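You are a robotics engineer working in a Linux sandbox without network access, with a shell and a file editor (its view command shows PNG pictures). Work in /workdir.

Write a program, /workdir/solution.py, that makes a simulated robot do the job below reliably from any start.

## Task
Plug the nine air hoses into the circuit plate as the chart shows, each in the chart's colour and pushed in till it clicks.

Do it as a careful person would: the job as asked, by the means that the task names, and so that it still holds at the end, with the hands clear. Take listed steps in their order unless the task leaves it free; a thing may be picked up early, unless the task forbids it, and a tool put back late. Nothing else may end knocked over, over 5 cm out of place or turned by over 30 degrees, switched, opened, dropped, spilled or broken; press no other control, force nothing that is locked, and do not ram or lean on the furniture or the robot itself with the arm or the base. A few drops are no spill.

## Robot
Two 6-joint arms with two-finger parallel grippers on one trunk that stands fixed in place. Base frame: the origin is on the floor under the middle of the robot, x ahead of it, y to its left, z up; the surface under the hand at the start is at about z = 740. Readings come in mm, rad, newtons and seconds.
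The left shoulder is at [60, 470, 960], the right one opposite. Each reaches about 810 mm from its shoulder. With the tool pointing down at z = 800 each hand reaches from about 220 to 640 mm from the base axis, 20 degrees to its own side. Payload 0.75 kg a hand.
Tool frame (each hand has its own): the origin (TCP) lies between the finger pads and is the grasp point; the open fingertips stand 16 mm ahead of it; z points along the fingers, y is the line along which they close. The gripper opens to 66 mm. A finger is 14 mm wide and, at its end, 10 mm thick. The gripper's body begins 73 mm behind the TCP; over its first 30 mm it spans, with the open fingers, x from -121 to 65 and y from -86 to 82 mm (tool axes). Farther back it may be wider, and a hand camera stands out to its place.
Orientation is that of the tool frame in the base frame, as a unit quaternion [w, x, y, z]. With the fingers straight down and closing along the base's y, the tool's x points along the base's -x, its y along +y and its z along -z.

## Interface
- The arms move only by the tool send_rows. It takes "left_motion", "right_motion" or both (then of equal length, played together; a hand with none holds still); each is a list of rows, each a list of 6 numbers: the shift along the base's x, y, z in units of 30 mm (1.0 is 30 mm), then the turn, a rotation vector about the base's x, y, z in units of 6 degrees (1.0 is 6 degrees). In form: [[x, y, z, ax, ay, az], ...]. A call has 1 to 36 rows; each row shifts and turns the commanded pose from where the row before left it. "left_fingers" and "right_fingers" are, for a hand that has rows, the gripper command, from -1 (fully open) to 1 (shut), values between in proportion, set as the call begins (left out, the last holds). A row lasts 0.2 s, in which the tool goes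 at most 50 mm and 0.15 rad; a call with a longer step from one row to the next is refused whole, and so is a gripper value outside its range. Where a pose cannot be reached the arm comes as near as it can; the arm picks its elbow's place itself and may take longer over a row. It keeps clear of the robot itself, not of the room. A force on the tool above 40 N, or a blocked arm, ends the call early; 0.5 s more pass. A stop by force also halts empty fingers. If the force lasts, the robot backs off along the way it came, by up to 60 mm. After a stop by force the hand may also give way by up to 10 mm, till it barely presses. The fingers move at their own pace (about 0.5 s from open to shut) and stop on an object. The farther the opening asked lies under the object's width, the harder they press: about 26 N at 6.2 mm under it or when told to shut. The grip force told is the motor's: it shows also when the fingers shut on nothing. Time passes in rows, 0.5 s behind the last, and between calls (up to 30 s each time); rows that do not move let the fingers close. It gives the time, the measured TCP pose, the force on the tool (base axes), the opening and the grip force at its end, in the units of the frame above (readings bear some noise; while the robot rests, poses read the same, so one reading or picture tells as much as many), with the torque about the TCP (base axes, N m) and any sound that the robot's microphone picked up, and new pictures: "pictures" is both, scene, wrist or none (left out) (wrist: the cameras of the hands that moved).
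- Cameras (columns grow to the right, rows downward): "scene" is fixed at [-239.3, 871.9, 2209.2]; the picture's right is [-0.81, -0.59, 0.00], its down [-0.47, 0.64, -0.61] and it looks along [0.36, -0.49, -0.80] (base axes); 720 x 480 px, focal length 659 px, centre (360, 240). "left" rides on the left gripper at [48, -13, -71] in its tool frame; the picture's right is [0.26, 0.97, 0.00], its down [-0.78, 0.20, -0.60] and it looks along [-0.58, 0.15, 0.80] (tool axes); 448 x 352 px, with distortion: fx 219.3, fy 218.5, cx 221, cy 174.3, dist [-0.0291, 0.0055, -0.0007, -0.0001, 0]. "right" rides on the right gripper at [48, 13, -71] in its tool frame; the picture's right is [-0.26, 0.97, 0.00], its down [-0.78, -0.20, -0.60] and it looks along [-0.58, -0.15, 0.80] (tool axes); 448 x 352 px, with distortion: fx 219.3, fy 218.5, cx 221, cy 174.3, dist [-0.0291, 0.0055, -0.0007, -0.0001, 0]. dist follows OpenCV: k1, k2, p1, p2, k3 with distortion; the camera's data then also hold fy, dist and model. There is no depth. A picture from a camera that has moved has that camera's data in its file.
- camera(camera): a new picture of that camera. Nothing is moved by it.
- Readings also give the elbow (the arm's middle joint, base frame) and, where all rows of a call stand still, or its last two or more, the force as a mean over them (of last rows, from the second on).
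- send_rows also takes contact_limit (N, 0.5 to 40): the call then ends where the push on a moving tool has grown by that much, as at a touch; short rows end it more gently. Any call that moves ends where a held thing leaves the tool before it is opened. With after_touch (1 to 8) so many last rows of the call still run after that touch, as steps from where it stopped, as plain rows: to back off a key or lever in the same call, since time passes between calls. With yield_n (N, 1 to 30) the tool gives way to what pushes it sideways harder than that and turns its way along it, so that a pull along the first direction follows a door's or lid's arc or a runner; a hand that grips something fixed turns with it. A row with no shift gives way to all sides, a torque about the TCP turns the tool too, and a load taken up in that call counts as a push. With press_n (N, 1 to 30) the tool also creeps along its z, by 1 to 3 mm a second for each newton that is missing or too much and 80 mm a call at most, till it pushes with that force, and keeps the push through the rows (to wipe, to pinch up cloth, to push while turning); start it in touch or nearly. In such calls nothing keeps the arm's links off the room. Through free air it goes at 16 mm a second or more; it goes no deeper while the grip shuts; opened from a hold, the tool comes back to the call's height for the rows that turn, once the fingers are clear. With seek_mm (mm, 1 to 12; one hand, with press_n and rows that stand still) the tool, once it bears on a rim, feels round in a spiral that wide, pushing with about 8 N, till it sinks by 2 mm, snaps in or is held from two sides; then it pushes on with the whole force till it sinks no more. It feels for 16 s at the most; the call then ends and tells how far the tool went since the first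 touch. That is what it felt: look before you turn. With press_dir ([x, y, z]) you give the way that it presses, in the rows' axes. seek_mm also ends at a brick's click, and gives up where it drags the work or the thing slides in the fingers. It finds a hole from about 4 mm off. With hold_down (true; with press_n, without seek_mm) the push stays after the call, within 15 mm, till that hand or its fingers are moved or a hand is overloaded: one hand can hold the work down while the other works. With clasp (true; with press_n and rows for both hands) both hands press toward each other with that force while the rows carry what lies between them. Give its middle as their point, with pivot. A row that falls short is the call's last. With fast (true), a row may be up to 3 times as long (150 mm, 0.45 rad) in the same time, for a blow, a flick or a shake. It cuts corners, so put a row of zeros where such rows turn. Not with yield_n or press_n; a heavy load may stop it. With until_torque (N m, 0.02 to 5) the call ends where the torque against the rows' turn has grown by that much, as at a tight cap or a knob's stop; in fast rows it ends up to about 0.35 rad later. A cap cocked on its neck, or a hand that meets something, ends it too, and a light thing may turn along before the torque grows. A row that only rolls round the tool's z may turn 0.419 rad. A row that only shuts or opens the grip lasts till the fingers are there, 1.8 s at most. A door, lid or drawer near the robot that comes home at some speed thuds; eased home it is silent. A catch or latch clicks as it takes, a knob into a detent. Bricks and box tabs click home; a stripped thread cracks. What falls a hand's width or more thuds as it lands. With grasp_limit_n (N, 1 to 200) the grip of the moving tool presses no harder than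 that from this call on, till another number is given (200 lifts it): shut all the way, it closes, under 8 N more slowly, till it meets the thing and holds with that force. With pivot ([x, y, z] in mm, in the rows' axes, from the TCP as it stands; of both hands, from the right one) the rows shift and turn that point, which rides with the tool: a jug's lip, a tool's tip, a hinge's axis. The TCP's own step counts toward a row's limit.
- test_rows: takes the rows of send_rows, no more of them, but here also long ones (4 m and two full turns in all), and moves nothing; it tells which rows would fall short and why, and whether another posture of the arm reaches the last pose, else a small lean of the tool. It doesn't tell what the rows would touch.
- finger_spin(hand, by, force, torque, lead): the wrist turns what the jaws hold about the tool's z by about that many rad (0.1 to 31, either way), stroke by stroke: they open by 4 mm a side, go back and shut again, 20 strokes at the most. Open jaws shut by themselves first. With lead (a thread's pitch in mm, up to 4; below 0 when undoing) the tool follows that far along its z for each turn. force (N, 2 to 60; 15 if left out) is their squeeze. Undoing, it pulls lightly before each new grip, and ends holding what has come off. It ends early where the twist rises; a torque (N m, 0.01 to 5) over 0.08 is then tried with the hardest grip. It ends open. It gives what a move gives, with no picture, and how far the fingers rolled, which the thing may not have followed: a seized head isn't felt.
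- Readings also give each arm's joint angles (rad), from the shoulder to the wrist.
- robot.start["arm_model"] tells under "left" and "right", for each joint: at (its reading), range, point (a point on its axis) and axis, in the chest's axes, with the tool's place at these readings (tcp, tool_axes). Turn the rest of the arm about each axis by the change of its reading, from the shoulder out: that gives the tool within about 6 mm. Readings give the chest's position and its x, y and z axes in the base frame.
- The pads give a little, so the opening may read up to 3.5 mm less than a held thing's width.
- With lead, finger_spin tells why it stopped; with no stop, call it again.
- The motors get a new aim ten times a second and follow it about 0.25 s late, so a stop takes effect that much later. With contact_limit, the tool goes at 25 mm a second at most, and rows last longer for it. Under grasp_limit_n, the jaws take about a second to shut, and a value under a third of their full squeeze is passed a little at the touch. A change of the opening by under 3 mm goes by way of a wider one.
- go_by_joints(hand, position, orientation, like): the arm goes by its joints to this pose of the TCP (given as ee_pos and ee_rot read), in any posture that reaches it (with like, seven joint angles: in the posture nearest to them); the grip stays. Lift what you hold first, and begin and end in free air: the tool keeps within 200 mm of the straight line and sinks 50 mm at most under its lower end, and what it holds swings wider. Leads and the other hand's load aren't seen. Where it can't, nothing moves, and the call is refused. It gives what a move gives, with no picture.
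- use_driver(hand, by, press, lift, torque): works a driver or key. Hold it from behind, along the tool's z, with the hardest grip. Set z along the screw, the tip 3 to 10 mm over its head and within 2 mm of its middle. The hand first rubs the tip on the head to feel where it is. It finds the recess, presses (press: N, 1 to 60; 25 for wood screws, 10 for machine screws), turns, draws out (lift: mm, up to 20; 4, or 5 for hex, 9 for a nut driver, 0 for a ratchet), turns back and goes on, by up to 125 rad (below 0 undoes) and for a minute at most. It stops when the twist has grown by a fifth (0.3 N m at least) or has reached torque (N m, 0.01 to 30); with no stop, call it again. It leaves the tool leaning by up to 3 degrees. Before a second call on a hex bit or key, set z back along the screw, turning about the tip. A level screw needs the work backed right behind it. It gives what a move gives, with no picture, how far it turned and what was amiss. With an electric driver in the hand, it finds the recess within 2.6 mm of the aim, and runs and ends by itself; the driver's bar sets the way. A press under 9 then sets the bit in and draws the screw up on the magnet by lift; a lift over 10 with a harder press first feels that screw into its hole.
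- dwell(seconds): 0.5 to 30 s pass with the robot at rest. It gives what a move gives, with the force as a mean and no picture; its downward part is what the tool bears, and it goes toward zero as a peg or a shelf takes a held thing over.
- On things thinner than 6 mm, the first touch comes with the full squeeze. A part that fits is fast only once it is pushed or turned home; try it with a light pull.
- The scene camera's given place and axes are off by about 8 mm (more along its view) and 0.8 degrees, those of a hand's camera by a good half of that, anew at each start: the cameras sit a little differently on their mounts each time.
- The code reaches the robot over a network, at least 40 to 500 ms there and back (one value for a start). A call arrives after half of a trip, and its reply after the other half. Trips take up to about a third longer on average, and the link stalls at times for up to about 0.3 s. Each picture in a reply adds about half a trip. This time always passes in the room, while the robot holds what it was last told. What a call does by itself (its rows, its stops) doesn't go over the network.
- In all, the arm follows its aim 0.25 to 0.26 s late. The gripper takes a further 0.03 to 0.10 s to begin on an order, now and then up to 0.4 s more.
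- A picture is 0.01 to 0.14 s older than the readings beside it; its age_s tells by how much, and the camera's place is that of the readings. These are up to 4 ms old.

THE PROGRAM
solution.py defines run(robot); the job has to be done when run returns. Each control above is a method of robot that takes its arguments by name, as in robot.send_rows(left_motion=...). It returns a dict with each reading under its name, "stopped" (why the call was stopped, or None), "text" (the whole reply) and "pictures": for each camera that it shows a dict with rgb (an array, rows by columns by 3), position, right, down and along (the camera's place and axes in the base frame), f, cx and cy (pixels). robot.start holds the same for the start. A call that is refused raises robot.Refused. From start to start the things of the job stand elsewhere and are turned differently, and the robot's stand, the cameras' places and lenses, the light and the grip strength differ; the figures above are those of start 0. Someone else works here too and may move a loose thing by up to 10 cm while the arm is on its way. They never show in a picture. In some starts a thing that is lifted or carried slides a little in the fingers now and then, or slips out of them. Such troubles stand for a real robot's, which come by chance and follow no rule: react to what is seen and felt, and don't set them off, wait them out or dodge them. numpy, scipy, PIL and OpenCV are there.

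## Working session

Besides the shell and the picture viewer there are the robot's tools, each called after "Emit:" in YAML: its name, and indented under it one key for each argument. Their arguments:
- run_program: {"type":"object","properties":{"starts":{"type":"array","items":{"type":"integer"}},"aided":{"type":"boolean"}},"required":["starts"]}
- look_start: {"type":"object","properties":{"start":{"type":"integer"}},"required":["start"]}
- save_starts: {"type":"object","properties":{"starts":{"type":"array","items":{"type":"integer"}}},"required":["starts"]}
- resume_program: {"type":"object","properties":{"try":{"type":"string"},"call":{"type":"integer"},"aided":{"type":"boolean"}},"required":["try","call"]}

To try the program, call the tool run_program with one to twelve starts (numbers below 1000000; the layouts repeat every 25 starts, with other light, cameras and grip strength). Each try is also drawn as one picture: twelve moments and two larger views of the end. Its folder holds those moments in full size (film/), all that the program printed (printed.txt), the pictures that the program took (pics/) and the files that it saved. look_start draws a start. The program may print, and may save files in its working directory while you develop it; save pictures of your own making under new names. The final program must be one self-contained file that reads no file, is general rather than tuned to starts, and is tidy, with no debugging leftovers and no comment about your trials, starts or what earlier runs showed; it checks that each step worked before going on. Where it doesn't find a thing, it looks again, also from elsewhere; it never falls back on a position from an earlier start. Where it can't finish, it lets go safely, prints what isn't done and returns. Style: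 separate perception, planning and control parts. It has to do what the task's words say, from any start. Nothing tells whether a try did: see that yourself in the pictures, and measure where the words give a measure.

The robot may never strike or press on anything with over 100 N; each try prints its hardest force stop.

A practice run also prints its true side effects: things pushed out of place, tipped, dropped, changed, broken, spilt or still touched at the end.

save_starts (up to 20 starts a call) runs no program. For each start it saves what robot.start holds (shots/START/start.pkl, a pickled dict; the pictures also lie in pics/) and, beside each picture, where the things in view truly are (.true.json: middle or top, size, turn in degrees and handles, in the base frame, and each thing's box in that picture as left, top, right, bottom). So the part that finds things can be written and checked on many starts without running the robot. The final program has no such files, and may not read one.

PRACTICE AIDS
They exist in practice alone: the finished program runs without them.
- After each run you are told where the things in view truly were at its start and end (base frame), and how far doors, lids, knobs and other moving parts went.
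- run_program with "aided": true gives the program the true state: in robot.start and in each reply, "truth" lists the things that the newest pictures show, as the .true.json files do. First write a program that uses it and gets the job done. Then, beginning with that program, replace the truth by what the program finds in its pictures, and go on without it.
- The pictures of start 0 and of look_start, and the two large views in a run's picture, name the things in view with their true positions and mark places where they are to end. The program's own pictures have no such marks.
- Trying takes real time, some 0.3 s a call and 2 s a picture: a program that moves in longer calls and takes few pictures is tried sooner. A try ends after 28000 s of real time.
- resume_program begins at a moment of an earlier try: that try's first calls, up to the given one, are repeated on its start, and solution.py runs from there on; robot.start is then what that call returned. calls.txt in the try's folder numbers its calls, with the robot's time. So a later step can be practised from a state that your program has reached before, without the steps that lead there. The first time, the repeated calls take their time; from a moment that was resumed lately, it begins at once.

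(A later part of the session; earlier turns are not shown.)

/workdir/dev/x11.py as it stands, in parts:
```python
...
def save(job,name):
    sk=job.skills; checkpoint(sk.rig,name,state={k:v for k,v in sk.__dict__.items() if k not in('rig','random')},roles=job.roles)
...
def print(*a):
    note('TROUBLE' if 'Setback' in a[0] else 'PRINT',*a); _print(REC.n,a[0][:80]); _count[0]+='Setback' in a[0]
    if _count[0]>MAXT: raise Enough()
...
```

```bash
cd /workdir; sed -n 275,392p src/f_job.py; cat src/e_control.py
```

```text
    def sight_offered(self, hand, expected, grip):
        """The plug that the other hand offers, and the plug at which to aim `grip` to take it."""
        if self.anchors() and by_the_neck(grip):
            plug, pictures = expected, [self.rig.look(either) for either in HANDS]
        else:
            plug, *pictures = self.sight_hanging(hand, expected)
            if plug.axis[2] > -0.62:
                raise self.setback(hand, 'the plug hangs askew')
        return plug, neck_target(plug, neck_place(pictures, self.colour, plug, NECK)) if by_the_neck(grip) else plug

    def inspect_grip(self, hand, picture=None):
        """Measure anew how the plug sits in the fingers."""
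        if not by_the_neck(self.grips[hand]):
            picture = picture or self.rig.look(hand)
            self.grips[hand] = held_plug(picture, self.colour, self.rig.pose(hand), self.grips[hand])
        return self.grips[hand]

    # ---- taking hold and letting go ----

    def close(self, hand, plug):
        """Shut the fingers on a plug or on its hose's neck."""
        grip = plug.carried(self.rig.pose(hand).inverse())
        self.rig.fingers(hand, 0)
        narrowest, widest = (1.2, 10) if by_the_neck(grip) else (9.5, 16)
        if not narrowest < self.rig.width(hand) < widest:
            raise self.setback(hand, 'the fingers have missed the plug')
        self.grips[hand] = grip
        self.inspect_grip(hand)

    def lower(self, hand, goal, height):
        """Bring the fingers down to a height over their goal, unless they meet something."""
        rig = self.rig
        if not postures(hand, goal):
            raise Trouble('the hose lies out of reach')
        if rig.pose(hand).p[2] > goal.p[2] + height + 20:
            self.glide({hand: goal.shifted(height * UP)}, 60.0)
        else:
            rig.settle(hand, goal.shifted(height * UP), 1.5, 2)
        if rig.force(hand)[2] > 12 and rig.pose(hand).p[2] > goal.p[2] + height + 3:
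            raise Trouble('something is in the way of the fingers')

    def pick(self, plug, hand, grip, q):
        """Pick a hose off the table by one end and lift it till it hangs."""
        rig = self.rig
        if rig.pose(OTHER[hand]).p[2] < 1000:
            self.rest(OTHER[hand])
        with self.planned({hand: q}):
            self.travel({hand: [shifted_posture(hand, q, 50 * UP)]}, openings={hand: PICK_OPENING})
            for height in (14, 5):
                plug = self.sight_lying(hand, plug)
                goal = pose_around(plug, grip, heading(-plug.axis))
                self.lower(hand, goal, height)
            rig.settle(hand, goal, 1.2, 2)
            self.close(hand, plug)
        self.glide({hand: goal.shifted(70 * UP - 25 * plug.axis)})
        self.lift(hand)

    def lift(self, hand):
        self.travel({hand: [lifted_posture(hand, self.rig.posture(hand), HOSE_LENGTH[self.colour])]})
        self.require_hold(hand)

    def pull_clear(self, hand, q):
        """Pinch a hose whose plugs cannot be picked where they lie, and drag it towards the open table."""
        rig, plate, goal = self.rig, self.scene.plate, forward(hand, q)
        with self.planned({hand: q}):
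            self.travel({hand: [shifted_posture(hand, q, 60 * UP)]}, openings={hand: PINCH_OPENING})
            self.lower(hand, goal, 25)
            self.lower(hand, goal, 10)
            rig.settle(hand, goal, 1.2, 3)
            rig.fingers(hand, 0)
            if rig.width(hand) < 1.2:
                raise Trouble('the fingers have missed the hose')
        shift = 80 * unit((plate.to_world([40, 400 * np.sign(goal.p[1] - plate.p[1]), 0]) - goal.p) * [0.5, 1, 0])
        self.glide({hand: goal.shifted(shift + 12 * UP)}, 50.0)
        self.let_go(hand)

    def retrieve(self, centre, reaching):
        """Take hold again of a hose that has come to rest near a place on the plate."""
        rig = self.rig
        target, hand, grip, q = self.find_loose(centre, reaching)
        note('retrieve', P(target), hand, P(grip), q)
        azimuth = heading(forward(hand, q).R[:, 1]) - np.pi / 2
        with self.planned({hand: q}):
            self.travel({hand: [posture_near(hand, stand_off(forward(hand, q), (85, 0)), q)]}, openings={hand: PICK_OPENING})
            for back in (30, 8):
                self.glide({hand: stand_off(pose_around(target, grip, azimuth), (back, 0))}, 10.0 + back)
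                if not by_the_neck(grip):
                    target = fit_plug([rig.look(hand)], self.colour, target, near_prior(target, 2.5, 0.06), 10)
                    note('refit', P(target))
                    if target.quality < 0.3:
                        raise Trouble('the plug is not where it was')
            rig.settle(hand, pose_around(target, grip, azimuth), 1.5, 3)
            self.close(hand, target)
        self.glide({hand: rig.pose(hand).shifted(60 * UP + 0.15 * (centre - rig.pose(hand).p))}, 50.0)
        if not self.anchors():
            self.lift(hand)

    def hand_over(self, handover):
        """Let the free plug hang where planned and take hold of it with the other hand."""
        rig, holder, taker, grip = self.rig, handover.holder, handover.taker, handover.grip

        def goal():
            return pose_around(target, grip, handover.azimuth)

        with self.planned({holder: handover.holding, taker: handover.taking}):
            self.travel({holder: [handover.holding]})
            target = self.grips[holder].carried(rig.pose(holder)) if self.anchors() else Plug(handover.place, -UP)
            self.travel({taker: [posture_near(taker, stand_off(goal(), STAND_OFFS[0]), handover.taking)]},
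                        openings={taker: FULL_OPENING})
            plug, target = self.sight_offered(taker, target, grip)
            if not self.anchors() and not handover.suits(goal()):
                note('SHIFT', handover.place - plug.centre)
                self.glide({holder: rig.pose(holder).shifted(handover.place - plug.centre)}, 30.0)
                plug, target = self.sight_offered(taker, Plug(handover.place, plug.axis), grip)
            for stage, calm in zip(STAND_OFFS[1:], (12, 6)):
                for _ in range(4):
                    self.glide({taker: stand_off(goal(), stage)})

# =============================================================================
# Control: moving the arms and taking pictures
# =============================================================================

ROW_UNITS = np.array([30.0] * 3 + [np.radians(6.0)] * 3)
ROWS_PER_CALL = 36


def finger_command(opening):
    return float(np.clip(1 - 2 * opening / FULL_OPENING, -1, 1))


def fell_short(reply):
    return any('out of reach' in key for key in reply)


class Play:
    """Predicts where the soft joints of an arm come to rest, relative to their command."""

    def __init__(self, hand):
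        self.hand = hand
        self.learnt = np.zeros((2, 6))      # for falling and for rising joints

    def lag(self, q, direction):
        """Reading minus command; `direction` runs from -1 (falling) to 1 (rising) for each joint."""
        elbow, wrist, tool = arm_frames(self.hand, q)
        outward = unit(np.r_[(wrist - SHOULDER[self.hand])[:2], 0])
        lever = 0.6 * wrist + 0.4 * tool.p
        sag = np.array([0, 3.7e-5 * (lever - SHOULDER[self.hand]) @ outward,
                        2.7e-5 * (lever - elbow) @ outward, 0, 0, 0])
        friction = np.array([0.003, 0.004, 0.004, 0.003, 0.003, 0.002]) + 0.55 * np.abs(sag)
        rising = (direction + 1) / 2
        return sag - direction * friction + (1 - rising) * self.learnt[0] + rising * self.learnt[1]

    def observe(self, q, direction, lag):
        surprise = np.clip(lag - self.lag(q, direction), -0.01, 0.01)
        self.learnt += 0.35 * surprise * np.array([direction <= -1, direction >= 1])


class Rig:
    """The robot, moved and read in true poses."""

    def __init__(self, robot):
        self.robot = robot
        self.readings = dict(robot.start)
        self.calibration = Calibration()
        self.play = {hand: Play(hand) for hand in HANDS}
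        self.command = {hand: self.read_pose(hand) for hand in HANDS}
        self.adrift = set(HANDS)        # hands whose commanded pose is only estimated
        self.openings = {hand: FULL_OPENING for hand in HANDS}
        self.sounds = ''

    # ---- readings ----

    def take_in(self, reply):
        self.readings.update(reply)
        self.sounds += ' ' + str(reply.get('heard', ''))
        return reply

    def heard(self, sound):
        """Whether a sound has been heard since this was last asked."""
        before, self.sounds = self.sounds, self.sounds.replace(sound, '')
        return before != self.sounds

    def joints(self, hand):
        return joint_angles(self.readings, hand)

    def posture(self, hand):
        return self.joints(hand) + self.calibration.joint_errors(hand)

    def read_pose(self, hand):
        return Pose(self.readings[hand + '_ee_pos'], from_quaternion(self.readings[hand + '_ee_rot']))

    def pose(self, hand):
        return self.calibration.correction(hand, self.joints(hand)) @ self.read_pose(hand)

    def width(self, hand):
        return float(self.readings[hand + '_width'])

    def force(self, hand):
        return np.array(self.readings[hand + '_ft_force'], float)

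    def look(self, hand):
        data = self.take_in(self.robot.camera(camera=hand))['pictures'][hand]
        picture = Picture(hand, data, self.joints(hand))
        picture.pose = self.calibration.camera_pose(picture)
        return picture

    # ---- motion ----

    def send(self, commands, openings=None):
        """Play equally long lists of commanded poses, one list for each hand that takes part."""
        chains = {hand: [self.command[hand]] for hand in commands}
        for poses in zip(*commands.values()):
            steps = [chain[-1].step_to(pose) for chain, pose in zip(chains.values(), poses)]
            parts = 1 + int(max(max(norm(step[:3]) / 48, norm(step[3:]) / 0.145) for step in steps))
            for chain, step in zip(chains.values(), steps):
                chain += [chain[-1].moved(step * (k + 1) / parts) for k in range(parts)]
        fingers = {hand + '_fingers': finger_command(opening) for hand, opening in (openings or {}).items()}
        self.openings.update(openings or {})
        while True:
            rows = {hand + '_motion': [(a.step_to(b) / ROW_UNITS).tolist() for a, b in zip(chain[:ROWS_PER_CALL], chain[1:])]
                    for hand, chain in chains.items()}
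            reply = self.take_in(self.robot.send_rows(pictures='none', **rows, **fingers))
            chains = {hand: chain[ROWS_PER_CALL:] or chain[-1:] for hand, chain in chains.items()}
            self.command.update({hand: chain[0] for hand, chain in chains.items()})
            if reply['stopped'] or fell_short(reply):
                self.command.update({hand: self.command_for(hand, self.joints(hand), np.zeros(6)) for hand in chains})
                self.adrift.update(chains)
                return reply
            if max(map(len, chains.values())) == 1:
                return reply

    def command_for(self, hand, q, direction):
        """The pose to command for the joints, arriving in `direction`, to come to rest at the readings q."""
        return forward(hand, q - self.play[hand].lag(q, direction))

    def go_by_joints(self, hand, posture):
        """Go to a true posture by an absolute command, after which the commanded pose is known."""
        q = posture - self.calibration.joint_errors(hand)
        pose = self.command_for(hand, q, np.clip((q - self.joints(hand)) / 0.004, -1, 1))
        try:
            reply = self.take_in(self.robot.go_by_joints(
                hand=hand, position=pose.p.tolist(), orientation=to_quaternion(pose.R), like=np.insert(q, 2, 0).tolist()))
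        except self.robot.Refused:
            return False
        if reply['stopped']:
            self.command[hand] = self.command_for(hand, self.joints(hand), np.zeros(6))
            self.adrift.add(hand)
        else:
            self.command[hand] = pose
            self.adrift.discard(hand)
        return not reply['stopped']

    def fingers(self, hand, opening):
        self.send({hand: [self.command[hand]] * 3}, {hand: opening})

    def wait(self, seconds):
        self.take_in(self.robot.dwell(seconds=seconds))

    def progress(self, paths):
        """The share of their paths that the hands have come."""
        poses, scale = {hand: self.pose(hand) for hand in paths}, [1] * 3 + [100] * 3
        return min(np.linspace(0, 1, 51), key=lambda share: sum(
            norm(poses[hand].step_to(forward(hand, along(path, share))) * scale) for hand, path in paths.items()))

    def follow(self, paths, speed, openings=None):
        """Move along paths, each a list of true postures, at up to `speed` mm/s. Returns what went wrong, or None.

        Where rows fall short, mostly at a straight wrist, the arms go on by their joints for a stretch.
        """
        for _ in range(4):
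            reply = self.stream(paths, speed, openings)
            if reply['stopped'] or not fell_short(reply):
                return reply['stopped']
            shares = np.minimum(self.progress(paths) + np.arange(0.04, 0.3, 0.02), 1)
            bent = [share for share in shares if all(abs(along(path, share)[4]) > 0.2 for path in paths.values())]
            paths = stretches(paths, (bent or shares[-1:])[0], 1)
            if not all(self.go_by_joints(hand, path[0]) for hand, path in paths.items()):
                break
        return 'the way is out of reach'

    def stream(self, paths, speed, openings):
        """Send paths as rows that start and stop gently and allow for the joints' play."""
        grid = np.linspace(0, 1, 41)
        effort = np.zeros(len(grid) - 1)
        for hand, path in paths.items():
            qs = np.array([along(path, s) for s in grid])
            poses = [forward(hand, q) for q in qs]
            steps = np.array([a.step_to(b) for a, b in zip(poses, poses[1:])])
            effort = np.max([effort, np.linalg.norm(steps[:, :3], axis=1) / (0.2 * speed),
                             np.linalg.norm(steps[:, 3:], axis=1) / 0.11,
                             np.abs(np.diff(qs, axis=0)).max(1) / 0.2], axis=0)
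        done = np.r_[0, np.cumsum(effort + 1e-6)]
        pace = np.minimum(1, np.minimum(*(np.arange(1, int(done[-1]) + 5)[::d] for d in (1, -1))) / 4)
        marks = np.interp(np.cumsum(pace) / pace.sum() * done[-1], done, grid)
        commands, directions = {}, {}
        for hand, path in paths.items():
            errors = self.calibration.joint_errors(hand)
            qs = np.array([along(path, s) for s in np.r_[0, marks]]) - errors
            direction, commands[hand] = np.zeros(6), []
            slack = self.command_for(hand, qs[0], direction).step_to(self.command[hand])
            for before, q, share in zip(qs, qs[1:], np.linspace(1, 0, len(qs))[1:]):
                direction = np.clip(direction + (q - before) / 0.004, -1, 1)
                commands[hand].append(self.command_for(hand, q, direction).moved(slack * share ** 4))
            directions[hand] = direction
        reply = self.send(commands, openings)
        for hand in set(paths) - self.adrift:
            self.play[hand].observe(self.joints(hand), directions[hand], self.joints(hand) - self.commanded_joints(hand))
        return reply

    def joint_step(self, hand, step):
        """The joints' changes for a small step of the tool (shift and turn), and the direction of each."""
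        weights = np.array([1.0] * 3 + [90.0] * 3)
        J = arm_jacobian(hand, self.joints(hand)) * weights[:, None]
        ease = np.diag([10.0, 10.0, 10.0, 25.0, 15.0, 15.0]) ** 2
        change = np.linalg.solve(J.T @ J + ease, J.T @ (step * weights))
        moving = np.abs(change) * np.linalg.norm(J, axis=0) > 0.35
        return change * moving, np.sign(change) * moving

    def nudge(self, hand, step):
        """Make a small step, allowing for the joints' play."""
        q, play = self.joints(hand), self.play[hand]
        change, direction = self.joint_step(hand, step)
        commanded = self.commanded_joints(hand)
        slack = np.clip((q - commanded - play.lag(q, direction)) * direction, 0, None)
        commanded += change + 0.85 * direction * slack
        stride = self.command[hand].step_to(forward(hand, commanded))
        rows = 2 + int(max(norm(stride[:3]) / 8, norm(stride[3:]) / 0.06))
        reply = self.send({hand: [self.command[hand].moved(stride * (k + 1) / rows) for k in range(rows)]})
        if hand not in self.adrift:
            moved = (self.joints(hand) - q) * direction > 0.0015
            play.observe(q, direction * moved, self.joints(hand) - commanded)
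        return reply

    def exert(self, hand, shift, forces):
        """Command a small shift and, on top of it, what the soft joints need to exert one force after the other."""
        q = self.joints(hand)
        change, direction = self.joint_step(hand, np.r_[shift, 0, 0, 0])
        unloaded = q + change - self.play[hand].lag(q, direction)
        poses = [self.command[hand]]
        for force in forces:
            stride = poses[-1].step_to(forward(hand, unloaded + deflection(hand, q, force)))
            rows = 2 + int(max(norm(stride[:3]) / 8, norm(stride[3:]) / 0.06))
            poses += [poses[-1].moved(stride * (k + 1) / rows) for k in range(rows)]
        return self.send({hand: poses[1:]})

    def commanded_joints(self, hand):
        q = self.joints(hand)
        J = arm_jacobian(hand, q) * np.array([1.0] * 3 + [200.0] * 3)[:, None]
        for _ in range(3):
            gap = forward(hand, q).step_to(self.command[hand]) * ([1.0] * 3 + [200.0] * 3)
            q = q + np.linalg.solve(J.T @ J + 25 * np.eye(6), J.T @ gap)
        return q

    def settle(self, hand, goal, tolerance=1.0, tries=5):
        """Nudge the tool till it is within `tolerance` mm of `goal`; returns the distance left."""
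        for _ in range(tries):
            step = self.pose(hand).step_to(goal)
            if norm(step[:3]) < tolerance and norm(step[3:]) < 0.03:
                break
            if self.nudge(hand, step)['stopped'] or -self.force(hand) @ unit(step[:3]) > 22:
                break
        return norm(goal.p - self.pose(hand).p)
```

Emit:
run_program:
  starts: [162,163,164,165,166,167,168,169,170,171,172,173]
  aided: false

```text
start 162: the program ran to its end; ended at 1069 s after 547 calls; force stops 0; side effects: none; picture: runs/039_start162/film.png
truly, at the start (base frame, mm): air hose middle [442.0, 385.0, 743.0]; hose plug middle [297.0, 372.0, 747.0], turned -85.0 degrees; hose plug middle [587.0, 398.0, 747.0], turned -85.0 degrees; air hose middle [530.0, 338.0, 743.0]; hose plug middle [388.0, 306.0, 747.0], turned -81.0 degrees; hose plug middle [670.0, 376.0, 747.0], turned -75.0 degrees; air hose middle [445.0, 297.0, 743.0]; hose plug middle [300.0, 290.0, 747.0], turned -87.0 degrees; hose plug middle [590.0, 305.0, 747.0], turned -87.0 degrees; air hose middle [465.0, 251.0, 743.0]; hose plug middle [345.0, 242.0, 747.0], turned -86.0 degrees; hose plug middle [585.0, 260.0, 747.0], turned -86.0 degrees; air hose middle [353.0, 185.0, 743.0]; hose plug middle [233.0, 194.0, 747.0], turned -94.0 degrees; hose plug middle [473.0, 175.0, 747.0], turned -94.0 degrees; air hose middle [490.0, -382.0, 744.0]
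truly, at the end (base frame, mm): air hose middle [301.0, 18.0, 881.0]; hose plug middle [293.0, -28.0, 805.0], turned -171.0 degrees; hose plug middle [293.0, 64.0, 805.0], turned 13.0 degrees; air hose middle [338.0, -185.0, 869.0]; hose plug middle [293.0, -112.0, 805.0], turned -179.0 degrees; hose plug middle [400.0, -242.0, 806.0], turned -132.0 degrees; air hose middle [303.0, -97.0, 856.0]; hose plug middle [360.0, -70.0, 806.0], turned -143.0 degrees; hose plug middle [294.0, -70.0, 805.0], turned 34.0 degrees; air hose middle [398.0, -164.0, 870.0]; hose plug middle [375.0, -134.0, 805.0], turned -117.0 degrees; hose plug middle [400.0, -198.0, 805.0], turned -135.0 degrees; air hose middle [358.0, 41.0, 830.0]; hose plug middle [338.0, 62.0, 805.0], turned -54.0 degrees; hose plug middle [375.0, -6.0, 805.0], turned 48.0 degrees; air hose middle [434.0, -6.0, 866.0]
All nine hoses are plugged in.

start 163: the program ran to its end; ended at 1393 s after 612 calls; force stops 0; side effects: none; picture: runs/039_start163/film.png
truly, at the start (base frame, mm): air hose middle [467.0, 356.0, 743.0]; hose plug middle [327.0, 393.0, 747.0], turned -105.0 degrees; hose plug middle [608.0, 320.0, 747.0], turned -105.0 degrees; air hose middle [564.0, 259.0, 743.0]; hose plug middle [419.0, 272.0, 747.0], turned -95.0 degrees; hose plug middle [708.0, 246.0, 747.0], turned -95.0 degrees; air hose middle [457.0, 213.0, 743.0]; hose plug middle [312.0, 210.0, 747.0], turned -89.0 degrees; hose plug middle [603.0, 215.0, 747.0], turned -89.0 degrees; air hose middle [511.0, 159.0, 743.0]; hose plug middle [391.0, 168.0, 747.0], turned -94.0 degrees; hose plug middle [631.0, 151.0, 747.0], turned -94.0 degrees; air hose middle [401.0, 142.0, 743.0]; hose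 plug middle [283.0, 165.0, 747.0], turned -101.0 degrees; hose plug middle [519.0, 119.0, 747.0], turned -101.0 degrees; air hose middle [524.0, -431.0, 743.0]
truly, at the end (base frame, mm): air hose middle [351.0, -47.0, 879.0]; hose plug middle [342.0, -78.0, 805.0], turned -103.0 degrees; hose plug middle [342.0, 13.0, 805.0], turned 33.0 degrees; air hose middle [406.0, -225.0, 870.0]; hose plug middle [342.0, -162.0, 805.0], turned -124.0 degrees; hose plug middle [448.0, -291.0, 805.0], turned 150.0 degrees; air hose middle [385.0, -142.0, 875.0]; hose plug middle [342.0, -119.0, 805.0], turned -108.0 degrees; hose plug middle [410.0, -120.0, 805.0], turned 59.0 degrees; air hose middle [457.0, -206.0, 856.0]; hose plug middle [450.0, -248.0, 805.0], turned -21.0 degrees; hose plug middle [424.0, -185.0, 806.0], turned 127.0 degrees; air hose middle [417.0, -19.0, 861.0]; hose plug middle [425.0, -56.0, 805.0], turned -129.0 degrees; hose plug middle [386.0, 14.0, 806.0], turned 94.0 degrees; air hose middle [544.0, 58.0, 872.0]
Setback: the hose lies out of reach
All nine hoses are plugged in.

start 164: the program ran to its end; ended at 1004 s after 534 calls; force stops 0; side effects: none; picture: runs/039_start164/film.png
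truly, at the start (base frame, mm): air hose middle [542.0, 347.0, 743.0]; hose plug middle [397.0, 333.0, 747.0], turned -85.0 degrees; hose plug middle [686.0, 360.0, 747.0], turned -85.0 degrees; air hose middle [430.0, 325.0, 743.0]; hose plug middle [285.0, 318.0, 747.0], turned -87.0 degrees; hose plug middle [575.0, 331.0, 747.0], turned -87.0 degrees; air hose middle [550.0, 234.0, 743.0]; hose plug middle [407.0, 254.0, 747.0], turned -98.0 degrees; hose plug middle [694.0, 213.0, 747.0], turned -99.0 degrees; air hose middle [490.0, 214.0, 743.0]; hose plug middle [370.0, 221.0, 747.0], turned -92.0 degrees; hose plug middle [609.0, 203.0, 747.0], turned -97.0 degrees; air hose middle [461.0, 179.0, 743.0]; hose plug middle [341.0, 175.0, 747.0], turned -88.0 degrees; hose plug middle [581.0, 183.0, 747.0], turned -88.0 degrees; air hose middle [515.0, -356.0, 743.0]
truly, at the end (base frame, mm): air hose middle [385.0, -83.0, 879.0]; hose plug middle [342.0, -69.0, 806.0], turned -110.0 degrees; hose plug middle [410.0, -70.0, 806.0], turned 50.0 degrees; air hose middle [352.0, 7.0, 880.0]; hose plug middle [342.0, -28.0, 806.0], turned -80.0 degrees; hose plug middle [342.0, 63.0, 805.0], turned 33.0 degrees; air hose middle [402.0, -179.0, 871.0]; hose plug middle [342.0, -112.0, 805.0], turned -137.0 degrees; hose plug middle [448.0, -242.0, 805.0], turned 162.0 degrees; air hose middle [447.0, -171.0, 870.0]; hose plug middle [424.0, -134.0, 805.0], turned -122.0 degrees; hose plug middle [448.0, -198.0, 805.0], turned 135.0 degrees; air hose middle [402.0, 13.0, 861.0]; hose plug middle [425.0, -6.0, 806.0], turned -160.0 degrees; hose plug middle [387.0, 64.0, 805.0], turned 140.0 degrees; air hose middle [493.0, -17.0, 861.0]
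All nine hoses are plugged in.

start 165: the program ran to its end; ended at 1295 s after 567 calls; force stops 0; side effects: none; picture: runs/039_start165/film.png
truly, at the start (base frame, mm): air hose middle [487.0, 394.0, 743.0]; hose plug middle [345.0, 426.0, 747.0], turned -102.0 degrees; hose plug middle [629.0, 363.0, 747.0], turned -103.0 degrees; air hose middle [414.0, 336.0, 743.0]; hose plug middle [271.0, 320.0, 747.0], turned -79.0 degrees; hose plug middle [555.0, 315.0, 747.0], turned -109.0 degrees; air hose middle [468.0, 255.0, 743.0]; hose plug middle [323.0, 254.0, 747.0], turned -90.0 degrees; hose plug middle [614.0, 256.0, 747.0], turned -90.0 degrees; air hose middle [488.0, 232.0, 745.0]; hose plug middle [394.0, 300.0, 747.0], turned -137.0 degrees; hose plug middle [603.0, 214.0, 747.0], turned -86.0 degrees; air hose middle [418.0, 191.0, 743.0]; hose plug middle [298.0, 199.0, 747.0], turned -94.0 degrees; hose plug middle [538.0, 182.0, 747.0], turned -95.0 degrees; air hose middle [438.0, -336.0, 743.0]
truly, at the end (base frame, mm): air hose middle [310.0, -102.0, 848.0]; hose plug middle [293.0, -70.0, 805.0], turned -175.0 degrees; hose plug middle [360.0, -69.0, 805.0], turned 75.0 degrees; air hose middle [311.0, 21.0, 878.0]; hose plug middle [293.0, 64.0, 806.0], turned -129.0 degrees; hose plug middle [293.0, -27.0, 805.0], turned 9.0 degrees; air hose middle [328.0, -186.0, 854.0]; hose plug middle [400.0, -242.0, 806.0], turned 4.0 degrees; hose plug middle [293.0, -112.0, 805.0], turned 4.0 degrees; air hose middle [376.0, 49.0, 831.0]; hose plug middle [374.0, -5.0, 806.0], turned 154.0 degrees; hose plug middle [339.0, 64.0, 805.0], turned 154.0 degrees; air hose middle [398.0, -169.0, 870.0]; hose plug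 middle [374.0, -134.0, 805.0], turned -117.0 degrees; hose plug middle [399.0, -198.0, 805.0], turned 171.0 degrees; air hose middle [492.0, 107.0, 871.0]
Setback: a move has failed: the way is out of reach
All nine hoses are plugged in.

start 166: the program ran to its end; ended at 1274 s after 609 calls; force stops 0; side effects: none; picture: runs/039_start166/film.png
truly, at the start (base frame, mm): air hose middle [531.0, 330.0, 743.0]; hose plug middle [391.0, 368.0, 747.0], turned -109.0 degrees; hose plug middle [672.0, 294.0, 747.0], turned -105.0 degrees; air hose middle [401.0, 355.0, 743.0]; hose plug middle [260.0, 323.0, 747.0], turned -77.0 degrees; hose plug middle [543.0, 387.0, 747.0], turned -77.0 degrees; air hose middle [457.0, 281.0, 743.0]; hose plug middle [312.0, 280.0, 747.0], turned -90.0 degrees; hose plug middle [603.0, 281.0, 747.0], turned -90.0 degrees; air hose middle [494.0, 214.0, 743.0]; hose plug middle [374.0, 222.0, 747.0], turned -94.0 degrees; hose plug middle [614.0, 205.0, 747.0], turned -94.0 degrees; air hose middle [393.0, 176.0, 743.0]; hose plug middle [273.0, 179.0, 747.0], turned -91.0 degrees; hose plug middle [513.0, 173.0, 747.0], turned -91.0 degrees; air hose middle [416.0, -310.0, 743.0]
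truly, at the end (base frame, mm): air hose middle [335.0, -176.0, 864.0]; hose plug middle [293.0, -111.0, 806.0], turned -159.0 degrees; hose plug middle [400.0, -242.0, 805.0], turned -149.0 degrees; air hose middle [299.0, 12.0, 881.0]; hose plug middle [293.0, -28.0, 805.0], turned -136.0 degrees; hose plug middle [294.0, 64.0, 805.0], turned -23.0 degrees; air hose middle [299.0, -94.0, 839.0]; hose plug middle [360.0, -69.0, 805.0], turned -125.0 degrees; hose plug middle [294.0, -70.0, 806.0], turned 5.0 degrees; air hose middle [395.0, -169.0, 871.0]; hose plug middle [374.0, -134.0, 805.0], turned -118.0 degrees; hose plug middle [399.0, -198.0, 806.0], turned -139.0 degrees; air hose middle [355.0, 0.0, 855.0]; hose plug middle [375.0, -6.0, 805.0], turned -160.0 degrees; hose plug middle [338.0, 62.0, 805.0], turned 103.0 degrees; air hose middle [437.0, -17.0, 865.0]
All nine hoses are plugged in.

start 167: the program ran to its end; ended at 1084 s after 578 calls; force stops 0; side effects: none; picture: runs/039_start167/film.png
truly, at the start (base frame, mm): air hose middle [546.0, 340.0, 743.0]; hose plug middle [401.0, 346.0, 747.0], turned -93.0 degrees; hose plug middle [691.0, 333.0, 747.0], turned -93.0 degrees; air hose middle [530.0, 306.0, 744.0]; hose plug middle [463.0, 409.0, 747.0], turned -176.0 degrees; hose plug middle [663.0, 277.0, 747.0], turned -90.0 degrees; air hose middle [427.0, 302.0, 743.0]; hose plug middle [283.0, 303.0, 747.0], turned -90.0 degrees; hose plug middle [565.0, 270.0, 747.0], turned -116.0 degrees; air hose middle [521.0, 200.0, 744.0]; hose plug middle [402.0, 220.0, 748.0], turned -101.0 degrees; hose plug middle [640.0, 186.0, 747.0], turned -97.0 degrees; air hose middle [435.0, 209.0, 743.0];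 hose plug middle [316.0, 220.0, 747.0], turned -95.0 degrees; hose plug middle [554.0, 190.0, 747.0], turned -104.0 degrees; air hose middle [493.0, -331.0, 743.0]
truly, at the end (base frame, mm): air hose middle [406.0, -177.0, 870.0]; hose plug middle [342.0, -112.0, 805.0], turned -117.0 degrees; hose plug middle [448.0, -242.0, 805.0], turned 155.0 degrees; air hose middle [391.0, -97.0, 865.0]; hose plug middle [342.0, -70.0, 805.0], turned 172.0 degrees; hose plug middle [411.0, -70.0, 805.0], turned 129.0 degrees; air hose middle [363.0, 8.0, 877.0]; hose plug middle [343.0, 64.0, 805.0], turned -146.0 degrees; hose plug middle [343.0, -27.0, 805.0], turned 125.0 degrees; air hose middle [422.0, 47.0, 847.0]; hose plug middle [424.0, -6.0, 805.0], turned -138.0 degrees; hose plug middle [387.0, 63.0, 805.0], turned 125.0 degrees; air hose middle [445.0, -170.0, 871.0]; hose plug middle [424.0, -134.0, 805.0], turned -124.0 degrees; hose plug middle [448.0, -198.0, 806.0], turned 166.0 degrees; air hose middle [542.0, 117.0, 869.0]
All nine hoses are plugged in.

start 168: the program ran to its end; ended at 1253 s after 569 calls; force stops 0; side effects: none; picture: runs/039_start168/film.png
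truly, at the start (base frame, mm): air hose middle [590.0, 353.0, 743.0]; hose plug middle [468.0, 430.0, 747.0], turned -124.0 degrees; hose plug middle [726.0, 318.0, 747.0], turned -85.0 degrees; air hose middle [484.0, 356.0, 744.0]; hose plug middle [345.0, 316.0, 747.0], turned -76.0 degrees; hose plug middle [625.0, 388.0, 747.0], turned -83.0 degrees; air hose middle [548.0, 251.0, 744.0]; hose plug middle [405.0, 278.0, 747.0], turned -97.0 degrees; hose plug middle [692.0, 238.0, 747.0], turned -87.0 degrees; air hose middle [513.0, 256.0, 743.0]; hose plug middle [399.0, 220.0, 747.0], turned -77.0 degrees; hose plug middle [627.0, 290.0, 747.0], turned -79.0 degrees; air hose middle [465.0, 182.0, 743.0]; hose plug middle [346.0, 168.0, 747.0], turned -83.0 degrees; hose plug middle [585.0, 196.0, 747.0], turned -83.0 degrees; air hose middle [459.0, -311.0, 743.0]
truly, at the end (base frame, mm): air hose middle [453.0, -180.0, 871.0]; hose plug middle [392.0, -112.0, 805.0], turned -110.0 degrees; hose plug middle [500.0, -242.0, 805.0], turned -111.0 degrees; air hose middle [442.0, -100.0, 855.0]; hose plug middle [392.0, -69.0, 805.0], turned 169.0 degrees; hose plug middle [461.0, -70.0, 805.0], turned 141.0 degrees; air hose middle [401.0, 9.0, 878.0]; hose plug middle [392.0, -27.0, 805.0], turned 179.0 degrees; hose plug middle [392.0, 64.0, 805.0], turned 130.0 degrees; air hose middle [493.0, -168.0, 871.0]; hose plug middle [475.0, -134.0, 805.0], turned -133.0 degrees; hose plug middle [500.0, -198.0, 805.0], turned -102.0 degrees; air hose middle [448.0, 13.0, 859.0]; hose plug middle [475.0, -6.0, 805.0], turned -159.0 degrees; hose plug middle [437.0, 64.0, 805.0], turned 143.0 degrees; air hose middle [547.0, -18.0, 857.0]
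All nine hoses are plugged in.

start 169: the program ran to its end; ended at 1220 s after 620 calls; force stops 0; side effects: none; picture: runs/039_start169/film.png
truly, at the start (base frame, mm): air hose middle [505.0, 378.0, 743.0]; hose plug middle [360.0, 370.0, 747.0], turned -87.0 degrees; hose plug middle [650.0, 386.0, 747.0], turned -87.0 degrees; air hose middle [570.0, 324.0, 743.0]; hose plug middle [426.0, 303.0, 747.0], turned -82.0 degrees; hose plug middle [714.0, 344.0, 747.0], turned -82.0 degrees; air hose middle [524.0, 251.0, 743.0]; hose plug middle [379.0, 267.0, 747.0], turned -96.0 degrees; hose plug middle [668.0, 235.0, 747.0], turned -96.0 degrees; air hose middle [409.0, 226.0, 743.0]; hose plug middle [289.0, 222.0, 747.0], turned -88.0 degrees; hose plug middle [529.0, 231.0, 747.0], turned -88.0 degrees; air hose middle [401.0, 182.0, 743.0]; hose plug middle [280.0, 182.0, 747.0], turned -90.0 degrees; hose plug middle [521.0, 182.0, 747.0], turned -90.0 degrees; air hose middle [443.0, -339.0, 743.0]
truly, at the end (base frame, mm): air hose middle [384.0, -104.0, 864.0]; hose plug middle [342.0, -69.0, 805.0], turned -109.0 degrees; hose plug middle [410.0, -70.0, 805.0], turned 47.0 degrees; air hose middle [402.0, -181.0, 871.0]; hose plug middle [342.0, -112.0, 805.0], turned -124.0 degrees; hose plug middle [450.0, -242.0, 805.0], turned -98.0 degrees; air hose middle [347.0, 11.0, 879.0]; hose plug middle [342.0, -28.0, 805.0], turned -105.0 degrees; hose plug middle [343.0, 64.0, 805.0], turned 34.0 degrees; air hose middle [445.0, -171.0, 871.0]; hose plug middle [450.0, -198.0, 805.0], turned 8.0 degrees; hose plug middle [425.0, -134.0, 805.0], turned 61.0 degrees; air hose middle [417.0, 37.0, 853.0]; hose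 plug middle [386.0, 64.0, 805.0], turned -95.0 degrees; hose plug middle [425.0, -6.0, 805.0], turned 48.0 degrees; air hose middle [490.0, -107.0, 869.0]
Setback: the fingers have missed the plug
Setback: the plug has shifted in the fingers
All nine hoses are plugged in.

start 170: the program ran to its end; ended at 1245 s after 569 calls; force stops 0; side effects: none; picture: runs/039_start170/film.png
truly, at the start (base frame, mm): air hose middle [580.0, 256.0, 744.0]; hose plug middle [456.0, 324.0, 747.0], turned -129.0 degrees; hose plug middle [720.0, 222.0, 747.0], turned -99.0 degrees; air hose middle [484.0, 272.0, 745.0]; hose plug middle [355.0, 321.0, 747.0], turned -101.0 degrees; hose plug middle [544.0, 163.0, 750.0], turned 179.0 degrees; air hose middle [423.0, 260.0, 746.0]; hose plug middle [282.0, 237.0, 747.0], turned -87.0 degrees; hose plug middle [550.0, 325.0, 748.0], turned -49.0 degrees; air hose middle [495.0, 157.0, 743.0]; hose plug middle [376.0, 149.0, 747.0], turned -94.0 degrees; hose plug middle [613.0, 165.0, 747.0], turned -94.0 degrees; air hose middle [424.0, 155.0, 744.0]; hose plug middle [310.0, 193.0, 747.0], turned -111.0 degrees; hose plug middle [537.0, 115.0, 747.0], turned -108.0 degrees; air hose middle [422.0, -393.0, 743.0]
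truly, at the end (base frame, mm): air hose middle [403.0, -229.0, 870.0]; hose plug middle [342.0, -162.0, 805.0], turned -127.0 degrees; hose plug middle [448.0, -291.0, 805.0], turned 147.0 degrees; air hose middle [402.0, -141.0, 856.0]; hose plug middle [342.0, -119.0, 806.0], turned -58.0 degrees; hose plug middle [410.0, -120.0, 805.0], turned 51.0 degrees; air hose middle [350.0, -45.0, 880.0]; hose plug middle [342.0, -77.0, 806.0], turned -104.0 degrees; hose plug middle [343.0, 14.0, 805.0], turned 28.0 degrees; air hose middle [412.0, -22.0, 862.0]; hose plug middle [386.0, 14.0, 805.0], turned -135.0 degrees; hose plug middle [425.0, -56.0, 805.0], turned 52.0 degrees; air hose middle [449.0, -237.0, 826.0]; hose plug middle [448.0, -247.0, 806.0], turned -128.0 degrees; hose plug middle [425.0, -185.0, 805.0], turned 111.0 degrees; air hose middle [542.0, 53.0, 871.0]
All nine hoses are plugged in.

start 171: the program ran to its end; ended at 1117 s after 563 calls; force stops 0; side effects: none; picture: runs/039_start171/film.png
truly, at the start (base frame, mm): air hose middle [487.0, 278.0, 744.0]; hose plug middle [357.0, 343.0, 747.0], turned -117.0 degrees; hose plug middle [622.0, 225.0, 747.0], turned -107.0 degrees; air hose middle [378.0, 328.0, 743.0]; hose plug middle [233.0, 344.0, 747.0], turned -96.0 degrees; hose plug middle [522.0, 312.0, 747.0], turned -96.0 degrees; air hose middle [401.0, 279.0, 745.0]; hose plug middle [256.0, 281.0, 747.0], turned -91.0 degrees; hose plug middle [547.0, 279.0, 748.0], turned -90.0 degrees; air hose middle [502.0, 267.0, 743.0]; hose plug middle [387.0, 238.0, 747.0], turned -80.0 degrees; hose plug middle [617.0, 299.0, 747.0], turned -81.0 degrees; air hose middle [403.0, 183.0, 743.0];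 hose plug middle [283.0, 177.0, 747.0], turned -87.0 degrees; hose plug middle [523.0, 190.0, 747.0], turned -87.0 degrees; air hose middle [498.0, -366.0, 743.0]
truly, at the end (base frame, mm): air hose middle [335.0, -184.0, 866.0]; hose plug middle [293.0, -112.0, 805.0], turned -170.0 degrees; hose plug middle [400.0, -242.0, 806.0], turned -146.0 degrees; air hose middle [302.0, 13.0, 880.0]; hose plug middle [293.0, 62.0, 805.0], turned -172.0 degrees; hose plug middle [293.0, -28.0, 805.0], turned 41.0 degrees; air hose middle [300.0, -89.0, 833.0]; hose plug middle [360.0, -69.0, 806.0], turned 166.0 degrees; hose plug middle [293.0, -69.0, 805.0], turned 67.0 degrees; air hose middle [346.0, 6.0, 860.0]; hose plug middle [338.0, 62.0, 805.0], turned -120.0 degrees; hose plug middle [375.0, -6.0, 805.0], turned 20.0 degrees; air hose middle [396.0, -172.0, 870.0]; hose plug middle [374.0, -134.0, 805.0], turned -114.0 degrees; hose plug middle [400.0, -198.0, 805.0], turned -128.0 degrees; air hose middle [499.0, -35.0, 870.0]
Setback: the fingers have missed the plug
All nine hoses are plugged in.

start 172: the program ran to its end; ended at 1355 s after 678 calls; force stops 0; side effects: none; picture: runs/039_start172/film.png
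truly, at the start (base frame, mm): air hose middle [465.0, 355.0, 743.0]; hose plug middle [322.0, 384.0, 747.0], turned -101.0 degrees; hose plug middle [607.0, 326.0, 747.0], turned -102.0 degrees; air hose middle [502.0, 302.0, 743.0]; hose plug middle [357.0, 314.0, 747.0], turned -95.0 degrees; hose plug middle [646.0, 289.0, 747.0], turned -95.0 degrees; air hose middle [515.0, 217.0, 743.0]; hose plug middle [371.0, 198.0, 747.0], turned -83.0 degrees; hose plug middle [659.0, 234.0, 747.0], turned -83.0 degrees; air hose middle [354.0, 227.0, 743.0]; hose plug middle [234.0, 217.0, 747.0], turned -85.0 degrees; hose plug middle [473.0, 237.0, 747.0], turned -85.0 degrees; air hose middle [370.0, 178.0, 743.0]; hose plug middle [250.0, 167.0, 747.0], turned -84.0 degrees; hose plug middle [489.0, 190.0, 747.0], turned -84.0 degrees; air hose middle [471.0, -315.0, 743.0]
truly, at the end (base frame, mm): air hose middle [301.0, -97.0, 855.0]; hose plug middle [360.0, -70.0, 805.0], turned -99.0 degrees; hose plug middle [293.0, -71.0, 805.0], turned 5.0 degrees; air hose middle [330.0, -187.0, 857.0]; hose plug middle [400.0, -242.0, 805.0], turned 2.0 degrees; hose plug middle [293.0, -112.0, 805.0], turned 4.0 degrees; air hose middle [307.0, 16.0, 880.0]; hose plug middle [293.0, -28.0, 805.0], turned -165.0 degrees; hose plug middle [294.0, 62.0, 805.0], turned 15.0 degrees; air hose middle [397.0, -171.0, 870.0]; hose plug middle [399.0, -197.0, 806.0], turned -67.0 degrees; hose plug middle [374.0, -134.0, 805.0], turned 64.0 degrees; air hose middle [354.0, 18.0, 869.0]; hose plug middle [338.0, 62.0, 805.0], turned -125.0 degrees; hose plug middle [375.0, -5.0, 805.0], turned 22.0 degrees; air hose middle [439.0, -14.0, 866.0]
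Setback: the plug does not click into V14
All nine hoses are plugged in.

start 173: the program ran to its end; ended at 1302 s after 606 calls; force stops 0; side effects: none; picture: runs/039_start173/film.png
truly, at the start (base frame, mm): air hose middle [474.0, 374.0, 743.0]; hose plug middle [329.0, 373.0, 747.0], turned -90.0 degrees; hose plug middle [619.0, 374.0, 747.0], turned -90.0 degrees; air hose middle [465.0, 321.0, 743.0]; hose plug middle [320.0, 329.0, 747.0], turned -93.0 degrees; hose plug middle [610.0, 312.0, 747.0], turned -93.0 degrees; air hose middle [489.0, 254.0, 743.0]; hose plug middle [345.0, 267.0, 747.0], turned -95.0 degrees; hose plug middle [634.0, 240.0, 747.0], turned -96.0 degrees; air hose middle [440.0, 206.0, 744.0]; hose plug middle [329.0, 161.0, 747.0], turned -62.0 degrees; hose plug middle [556.0, 232.0, 747.0], turned -86.0 degrees; air hose middle [363.0, 214.0, 743.0]; hose plug middle [245.0, 236.0, 747.0], turned -101.0 degrees; hose plug middle [482.0, 192.0, 747.0], turned -100.0 degrees; air hose middle [481.0, -350.0, 746.0]
truly, at the end (base frame, mm): air hose middle [314.0, 22.0, 876.0]; hose plug middle [294.0, 64.0, 806.0], turned -144.0 degrees; hose plug middle [293.0, -27.0, 805.0], turned 11.0 degrees; air hose middle [300.0, -95.0, 839.0]; hose plug middle [360.0, -70.0, 806.0], turned -123.0 degrees; hose plug middle [293.0, -71.0, 805.0], turned 4.0 degrees; air hose middle [337.0, -190.0, 863.0]; hose plug middle [399.0, -241.0, 805.0], turned -19.0 degrees; hose plug middle [293.0, -112.0, 806.0], turned 6.0 degrees; air hose middle [357.0, 24.0, 852.0]; hose plug middle [338.0, 62.0, 805.0], turned 91.0 degrees; hose plug middle [375.0, -6.0, 805.0], turned -142.0 degrees; air hose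 middle [397.0, -172.0, 870.0]; hose plug middle [398.0, -198.0, 805.0], turned -62.0 degrees; hose plug middle [374.0, -134.0, 805.0], turned 64.0 degrees; air hose middle [439.0, -7.0, 861.0]
Setback: the fingers have missed the plug
All nine hoses are plugged in.
```

```bash
cd /workdir; ls runs/039_start162 runs/039_start162/film; ls runs/039_start162/pics | tail -5; python3 -c "
from PIL import Image
import glob
for f in sorted(glob.glob('runs/039_start162/film/*'))+['runs/039_start162/film.png']: print(f, Image.open(f).size)"; ls dev | tr '\n' ' '
```

```text
runs/039_start162:
calls.txt
film
film.png
pics
printed.txt
solution.py

runs/039_start162/film:
00_0s.png
01_48s.png
02_92s.png
03_117s.png
04_167s.png
05_239s.png
06_347s.png
07_477s.png
08_653s.png
09_775s.png
10_918s.png
11_1069s.png
593_left.png
596_right.json
596_right.png
599_left.json
599_left.png
runs/039_start162/film/00_0s.png (640, 400)
runs/039_start162/film/01_48s.png (640, 400)
runs/039_start162/film/02_92s.png (640, 400)
runs/039_start162/film/03_117s.png (640, 400)
runs/039_start162/film/04_167s.png (640, 400)
runs/039_start162/film/05_239s.png (640, 400)
runs/039_start162/film/06_347s.png (640, 400)
runs/039_start162/film/07_477s.png (640, 400)
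runs/039_start162/film/08_653s.png (640, 400)
runs/039_start162/film/09_775s.png (640, 400)
runs/039_start162/film/10_918s.png (640, 400)
runs/039_start162/film/11_1069s.png (640, 400)
runs/039_start162/film.png (1280, 1000)
D.pkl ba.py ba0.pkl ba1.pkl ba14.pkl ba2.pkl ba20.pkl ba8.pkl base.py body.pkl cal0.pkl cal1.pkl cal14.pkl cal2.pkl cal20.pkl cal8.pkl d_plan_old.py drop.py e1.py e2.py e3.py e4.py e5.py ed.py err.py err2.py final.sh fine.py force.py ins.pkl last_solution.py layouts.pkl lg.sh lib.py lifts.pkl mk.sh mont.py names.py order2_0.pkl order2_2.pkl order2_3.pkl order_0_46.pkl order_0_54.pkl order_1_54.pkl order_2_54.pkl order_3_54.pkl order_4_54.pkl play.py rec.py solution_036.py solution_039.py src_018 src_020 src_023 src_027 src_031 src_034 src_036 src_039 t1.py t10.py t100.py t101.py t102.py t103.py t104.py t105.py t106.py t107.py t108.py t109.py t11.py t110.py t111.py t112.py t113.py t114.py t115.py t12.py t13.py t14.py t15.py t16.py t17.py t18.py t19.py t2.py t20.py t21.py t22.py t23.py t24.py t25.py t26.py t27.py t28.py t29.py t3.py t30.py t31.py t32.py t33.py t34.py t35.py t36.py t37.py t4.py t40.py t41.py t42.py t43.py t44.py t45.py t46.py t47.py t5.py t50.py t51.py t52.py t53.py t54.py t55.py t56.py t6.py t60.py t61.py t62.py t63.py t64.py t65.py t66.py t7.py t70.py t71.py t72.py t73.py t74.py t75.py t8.py t80.py t81.py t82.py t83.py t84.py t9.py t90.py t91.py t92.py t93.py t94.py t95.py t96.py t97.py t98.py t99.py tmp.py v1.py v2.py v3.py v4.py x1.py x10.py x11.py x2.py x3.py x4.py x5.py x6.py x7.py x8.py x9.py 
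```

View /workdir/runs/039_start162/film.png

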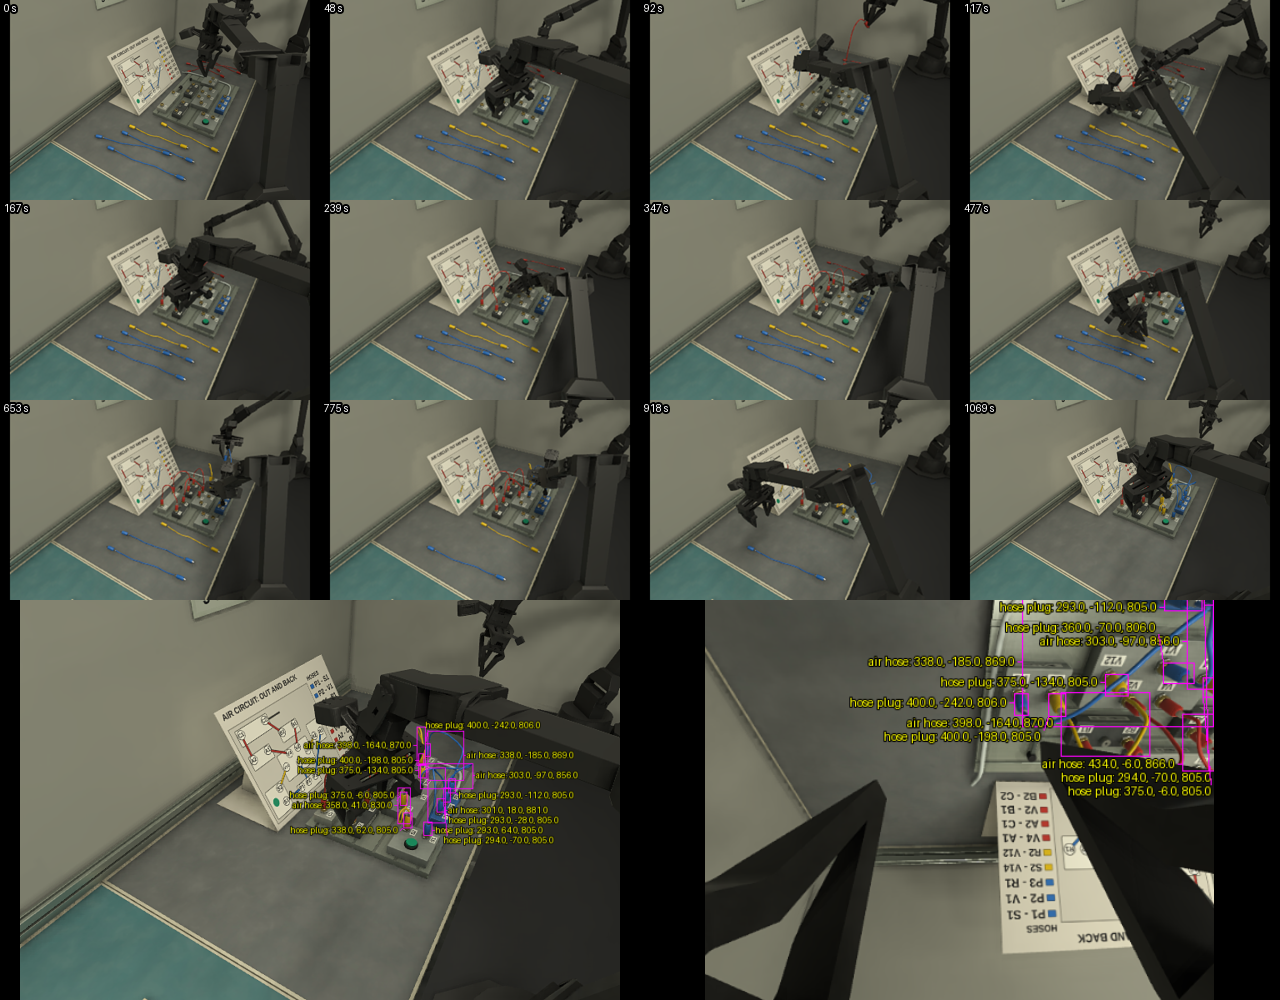

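```bash
cd /workdir; cat > dev/v5.py <<'EOF'
import sys,glob,os
from PIL import Image, ImageDraw
batch=sys.argv[1]; starts=sys.argv[2:]
W,H=448,352; n=4
m=Image.new('RGB',(W*n,H*len(starts)))
for r,s in enumerate(starts):
    fs=sorted(glob.glob(f'runs/{batch}_start{s}/pics/*.png'),key=lambda f:int(os.path.basename(f).split('_')[0]))[-n:]
    for c,f in enumerate(fs):
        im=Image.open(f).convert('RGB').resize((W,H)).rotate(180); ImageDraw.Draw(im).text((4,4),f'{s} {os.path.basename(f)}',fill=(255,255,0)); m.paste(im,(c*W,r*H))
m.save(f'v/end_{batch}_{starts[0]}.png')
EOF
for g in "162 163 164 165" "166 167 168 169" "170 171 172 173"; do python3 dev/v5.py 039 $g; done; for s in $(seq 162 173); do echo "== $s"; cat runs/039_start$s/printed.txt; done; head -5 runs/039_start162/calls.txt
```

```text
== 162
All nine hoses are plugged in.
== 163
Setback: the hose lies out of reach
All nine hoses are plugged in.
== 164
All nine hoses are plugged in.
== 165
Setback: a move has failed: the way is out of reach
All nine hoses are plugged in.
== 166
All nine hoses are plugged in.
== 167
All nine hoses are plugged in.
== 168
All nine hoses are plugged in.
== 169
Setback: the fingers have missed the plug
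Setback: the plug has shifted in the fingers
All nine hoses are plugged in.
== 170
All nine hoses are plugged in.
== 171
Setback: the fingers have missed the plug
All nine hoses are plugged in.
== 172
Setback: the plug does not click into V14
All nine hoses are plugged in.
== 173
Setback: the fingers have missed the plug
All nine hoses are plugged in.
1 1.7 s go_by_joints
2 3.2 s go_by_joints
3 6.4 s send_rows
4 6.5 s camera
5 10.1 s send_rows
```

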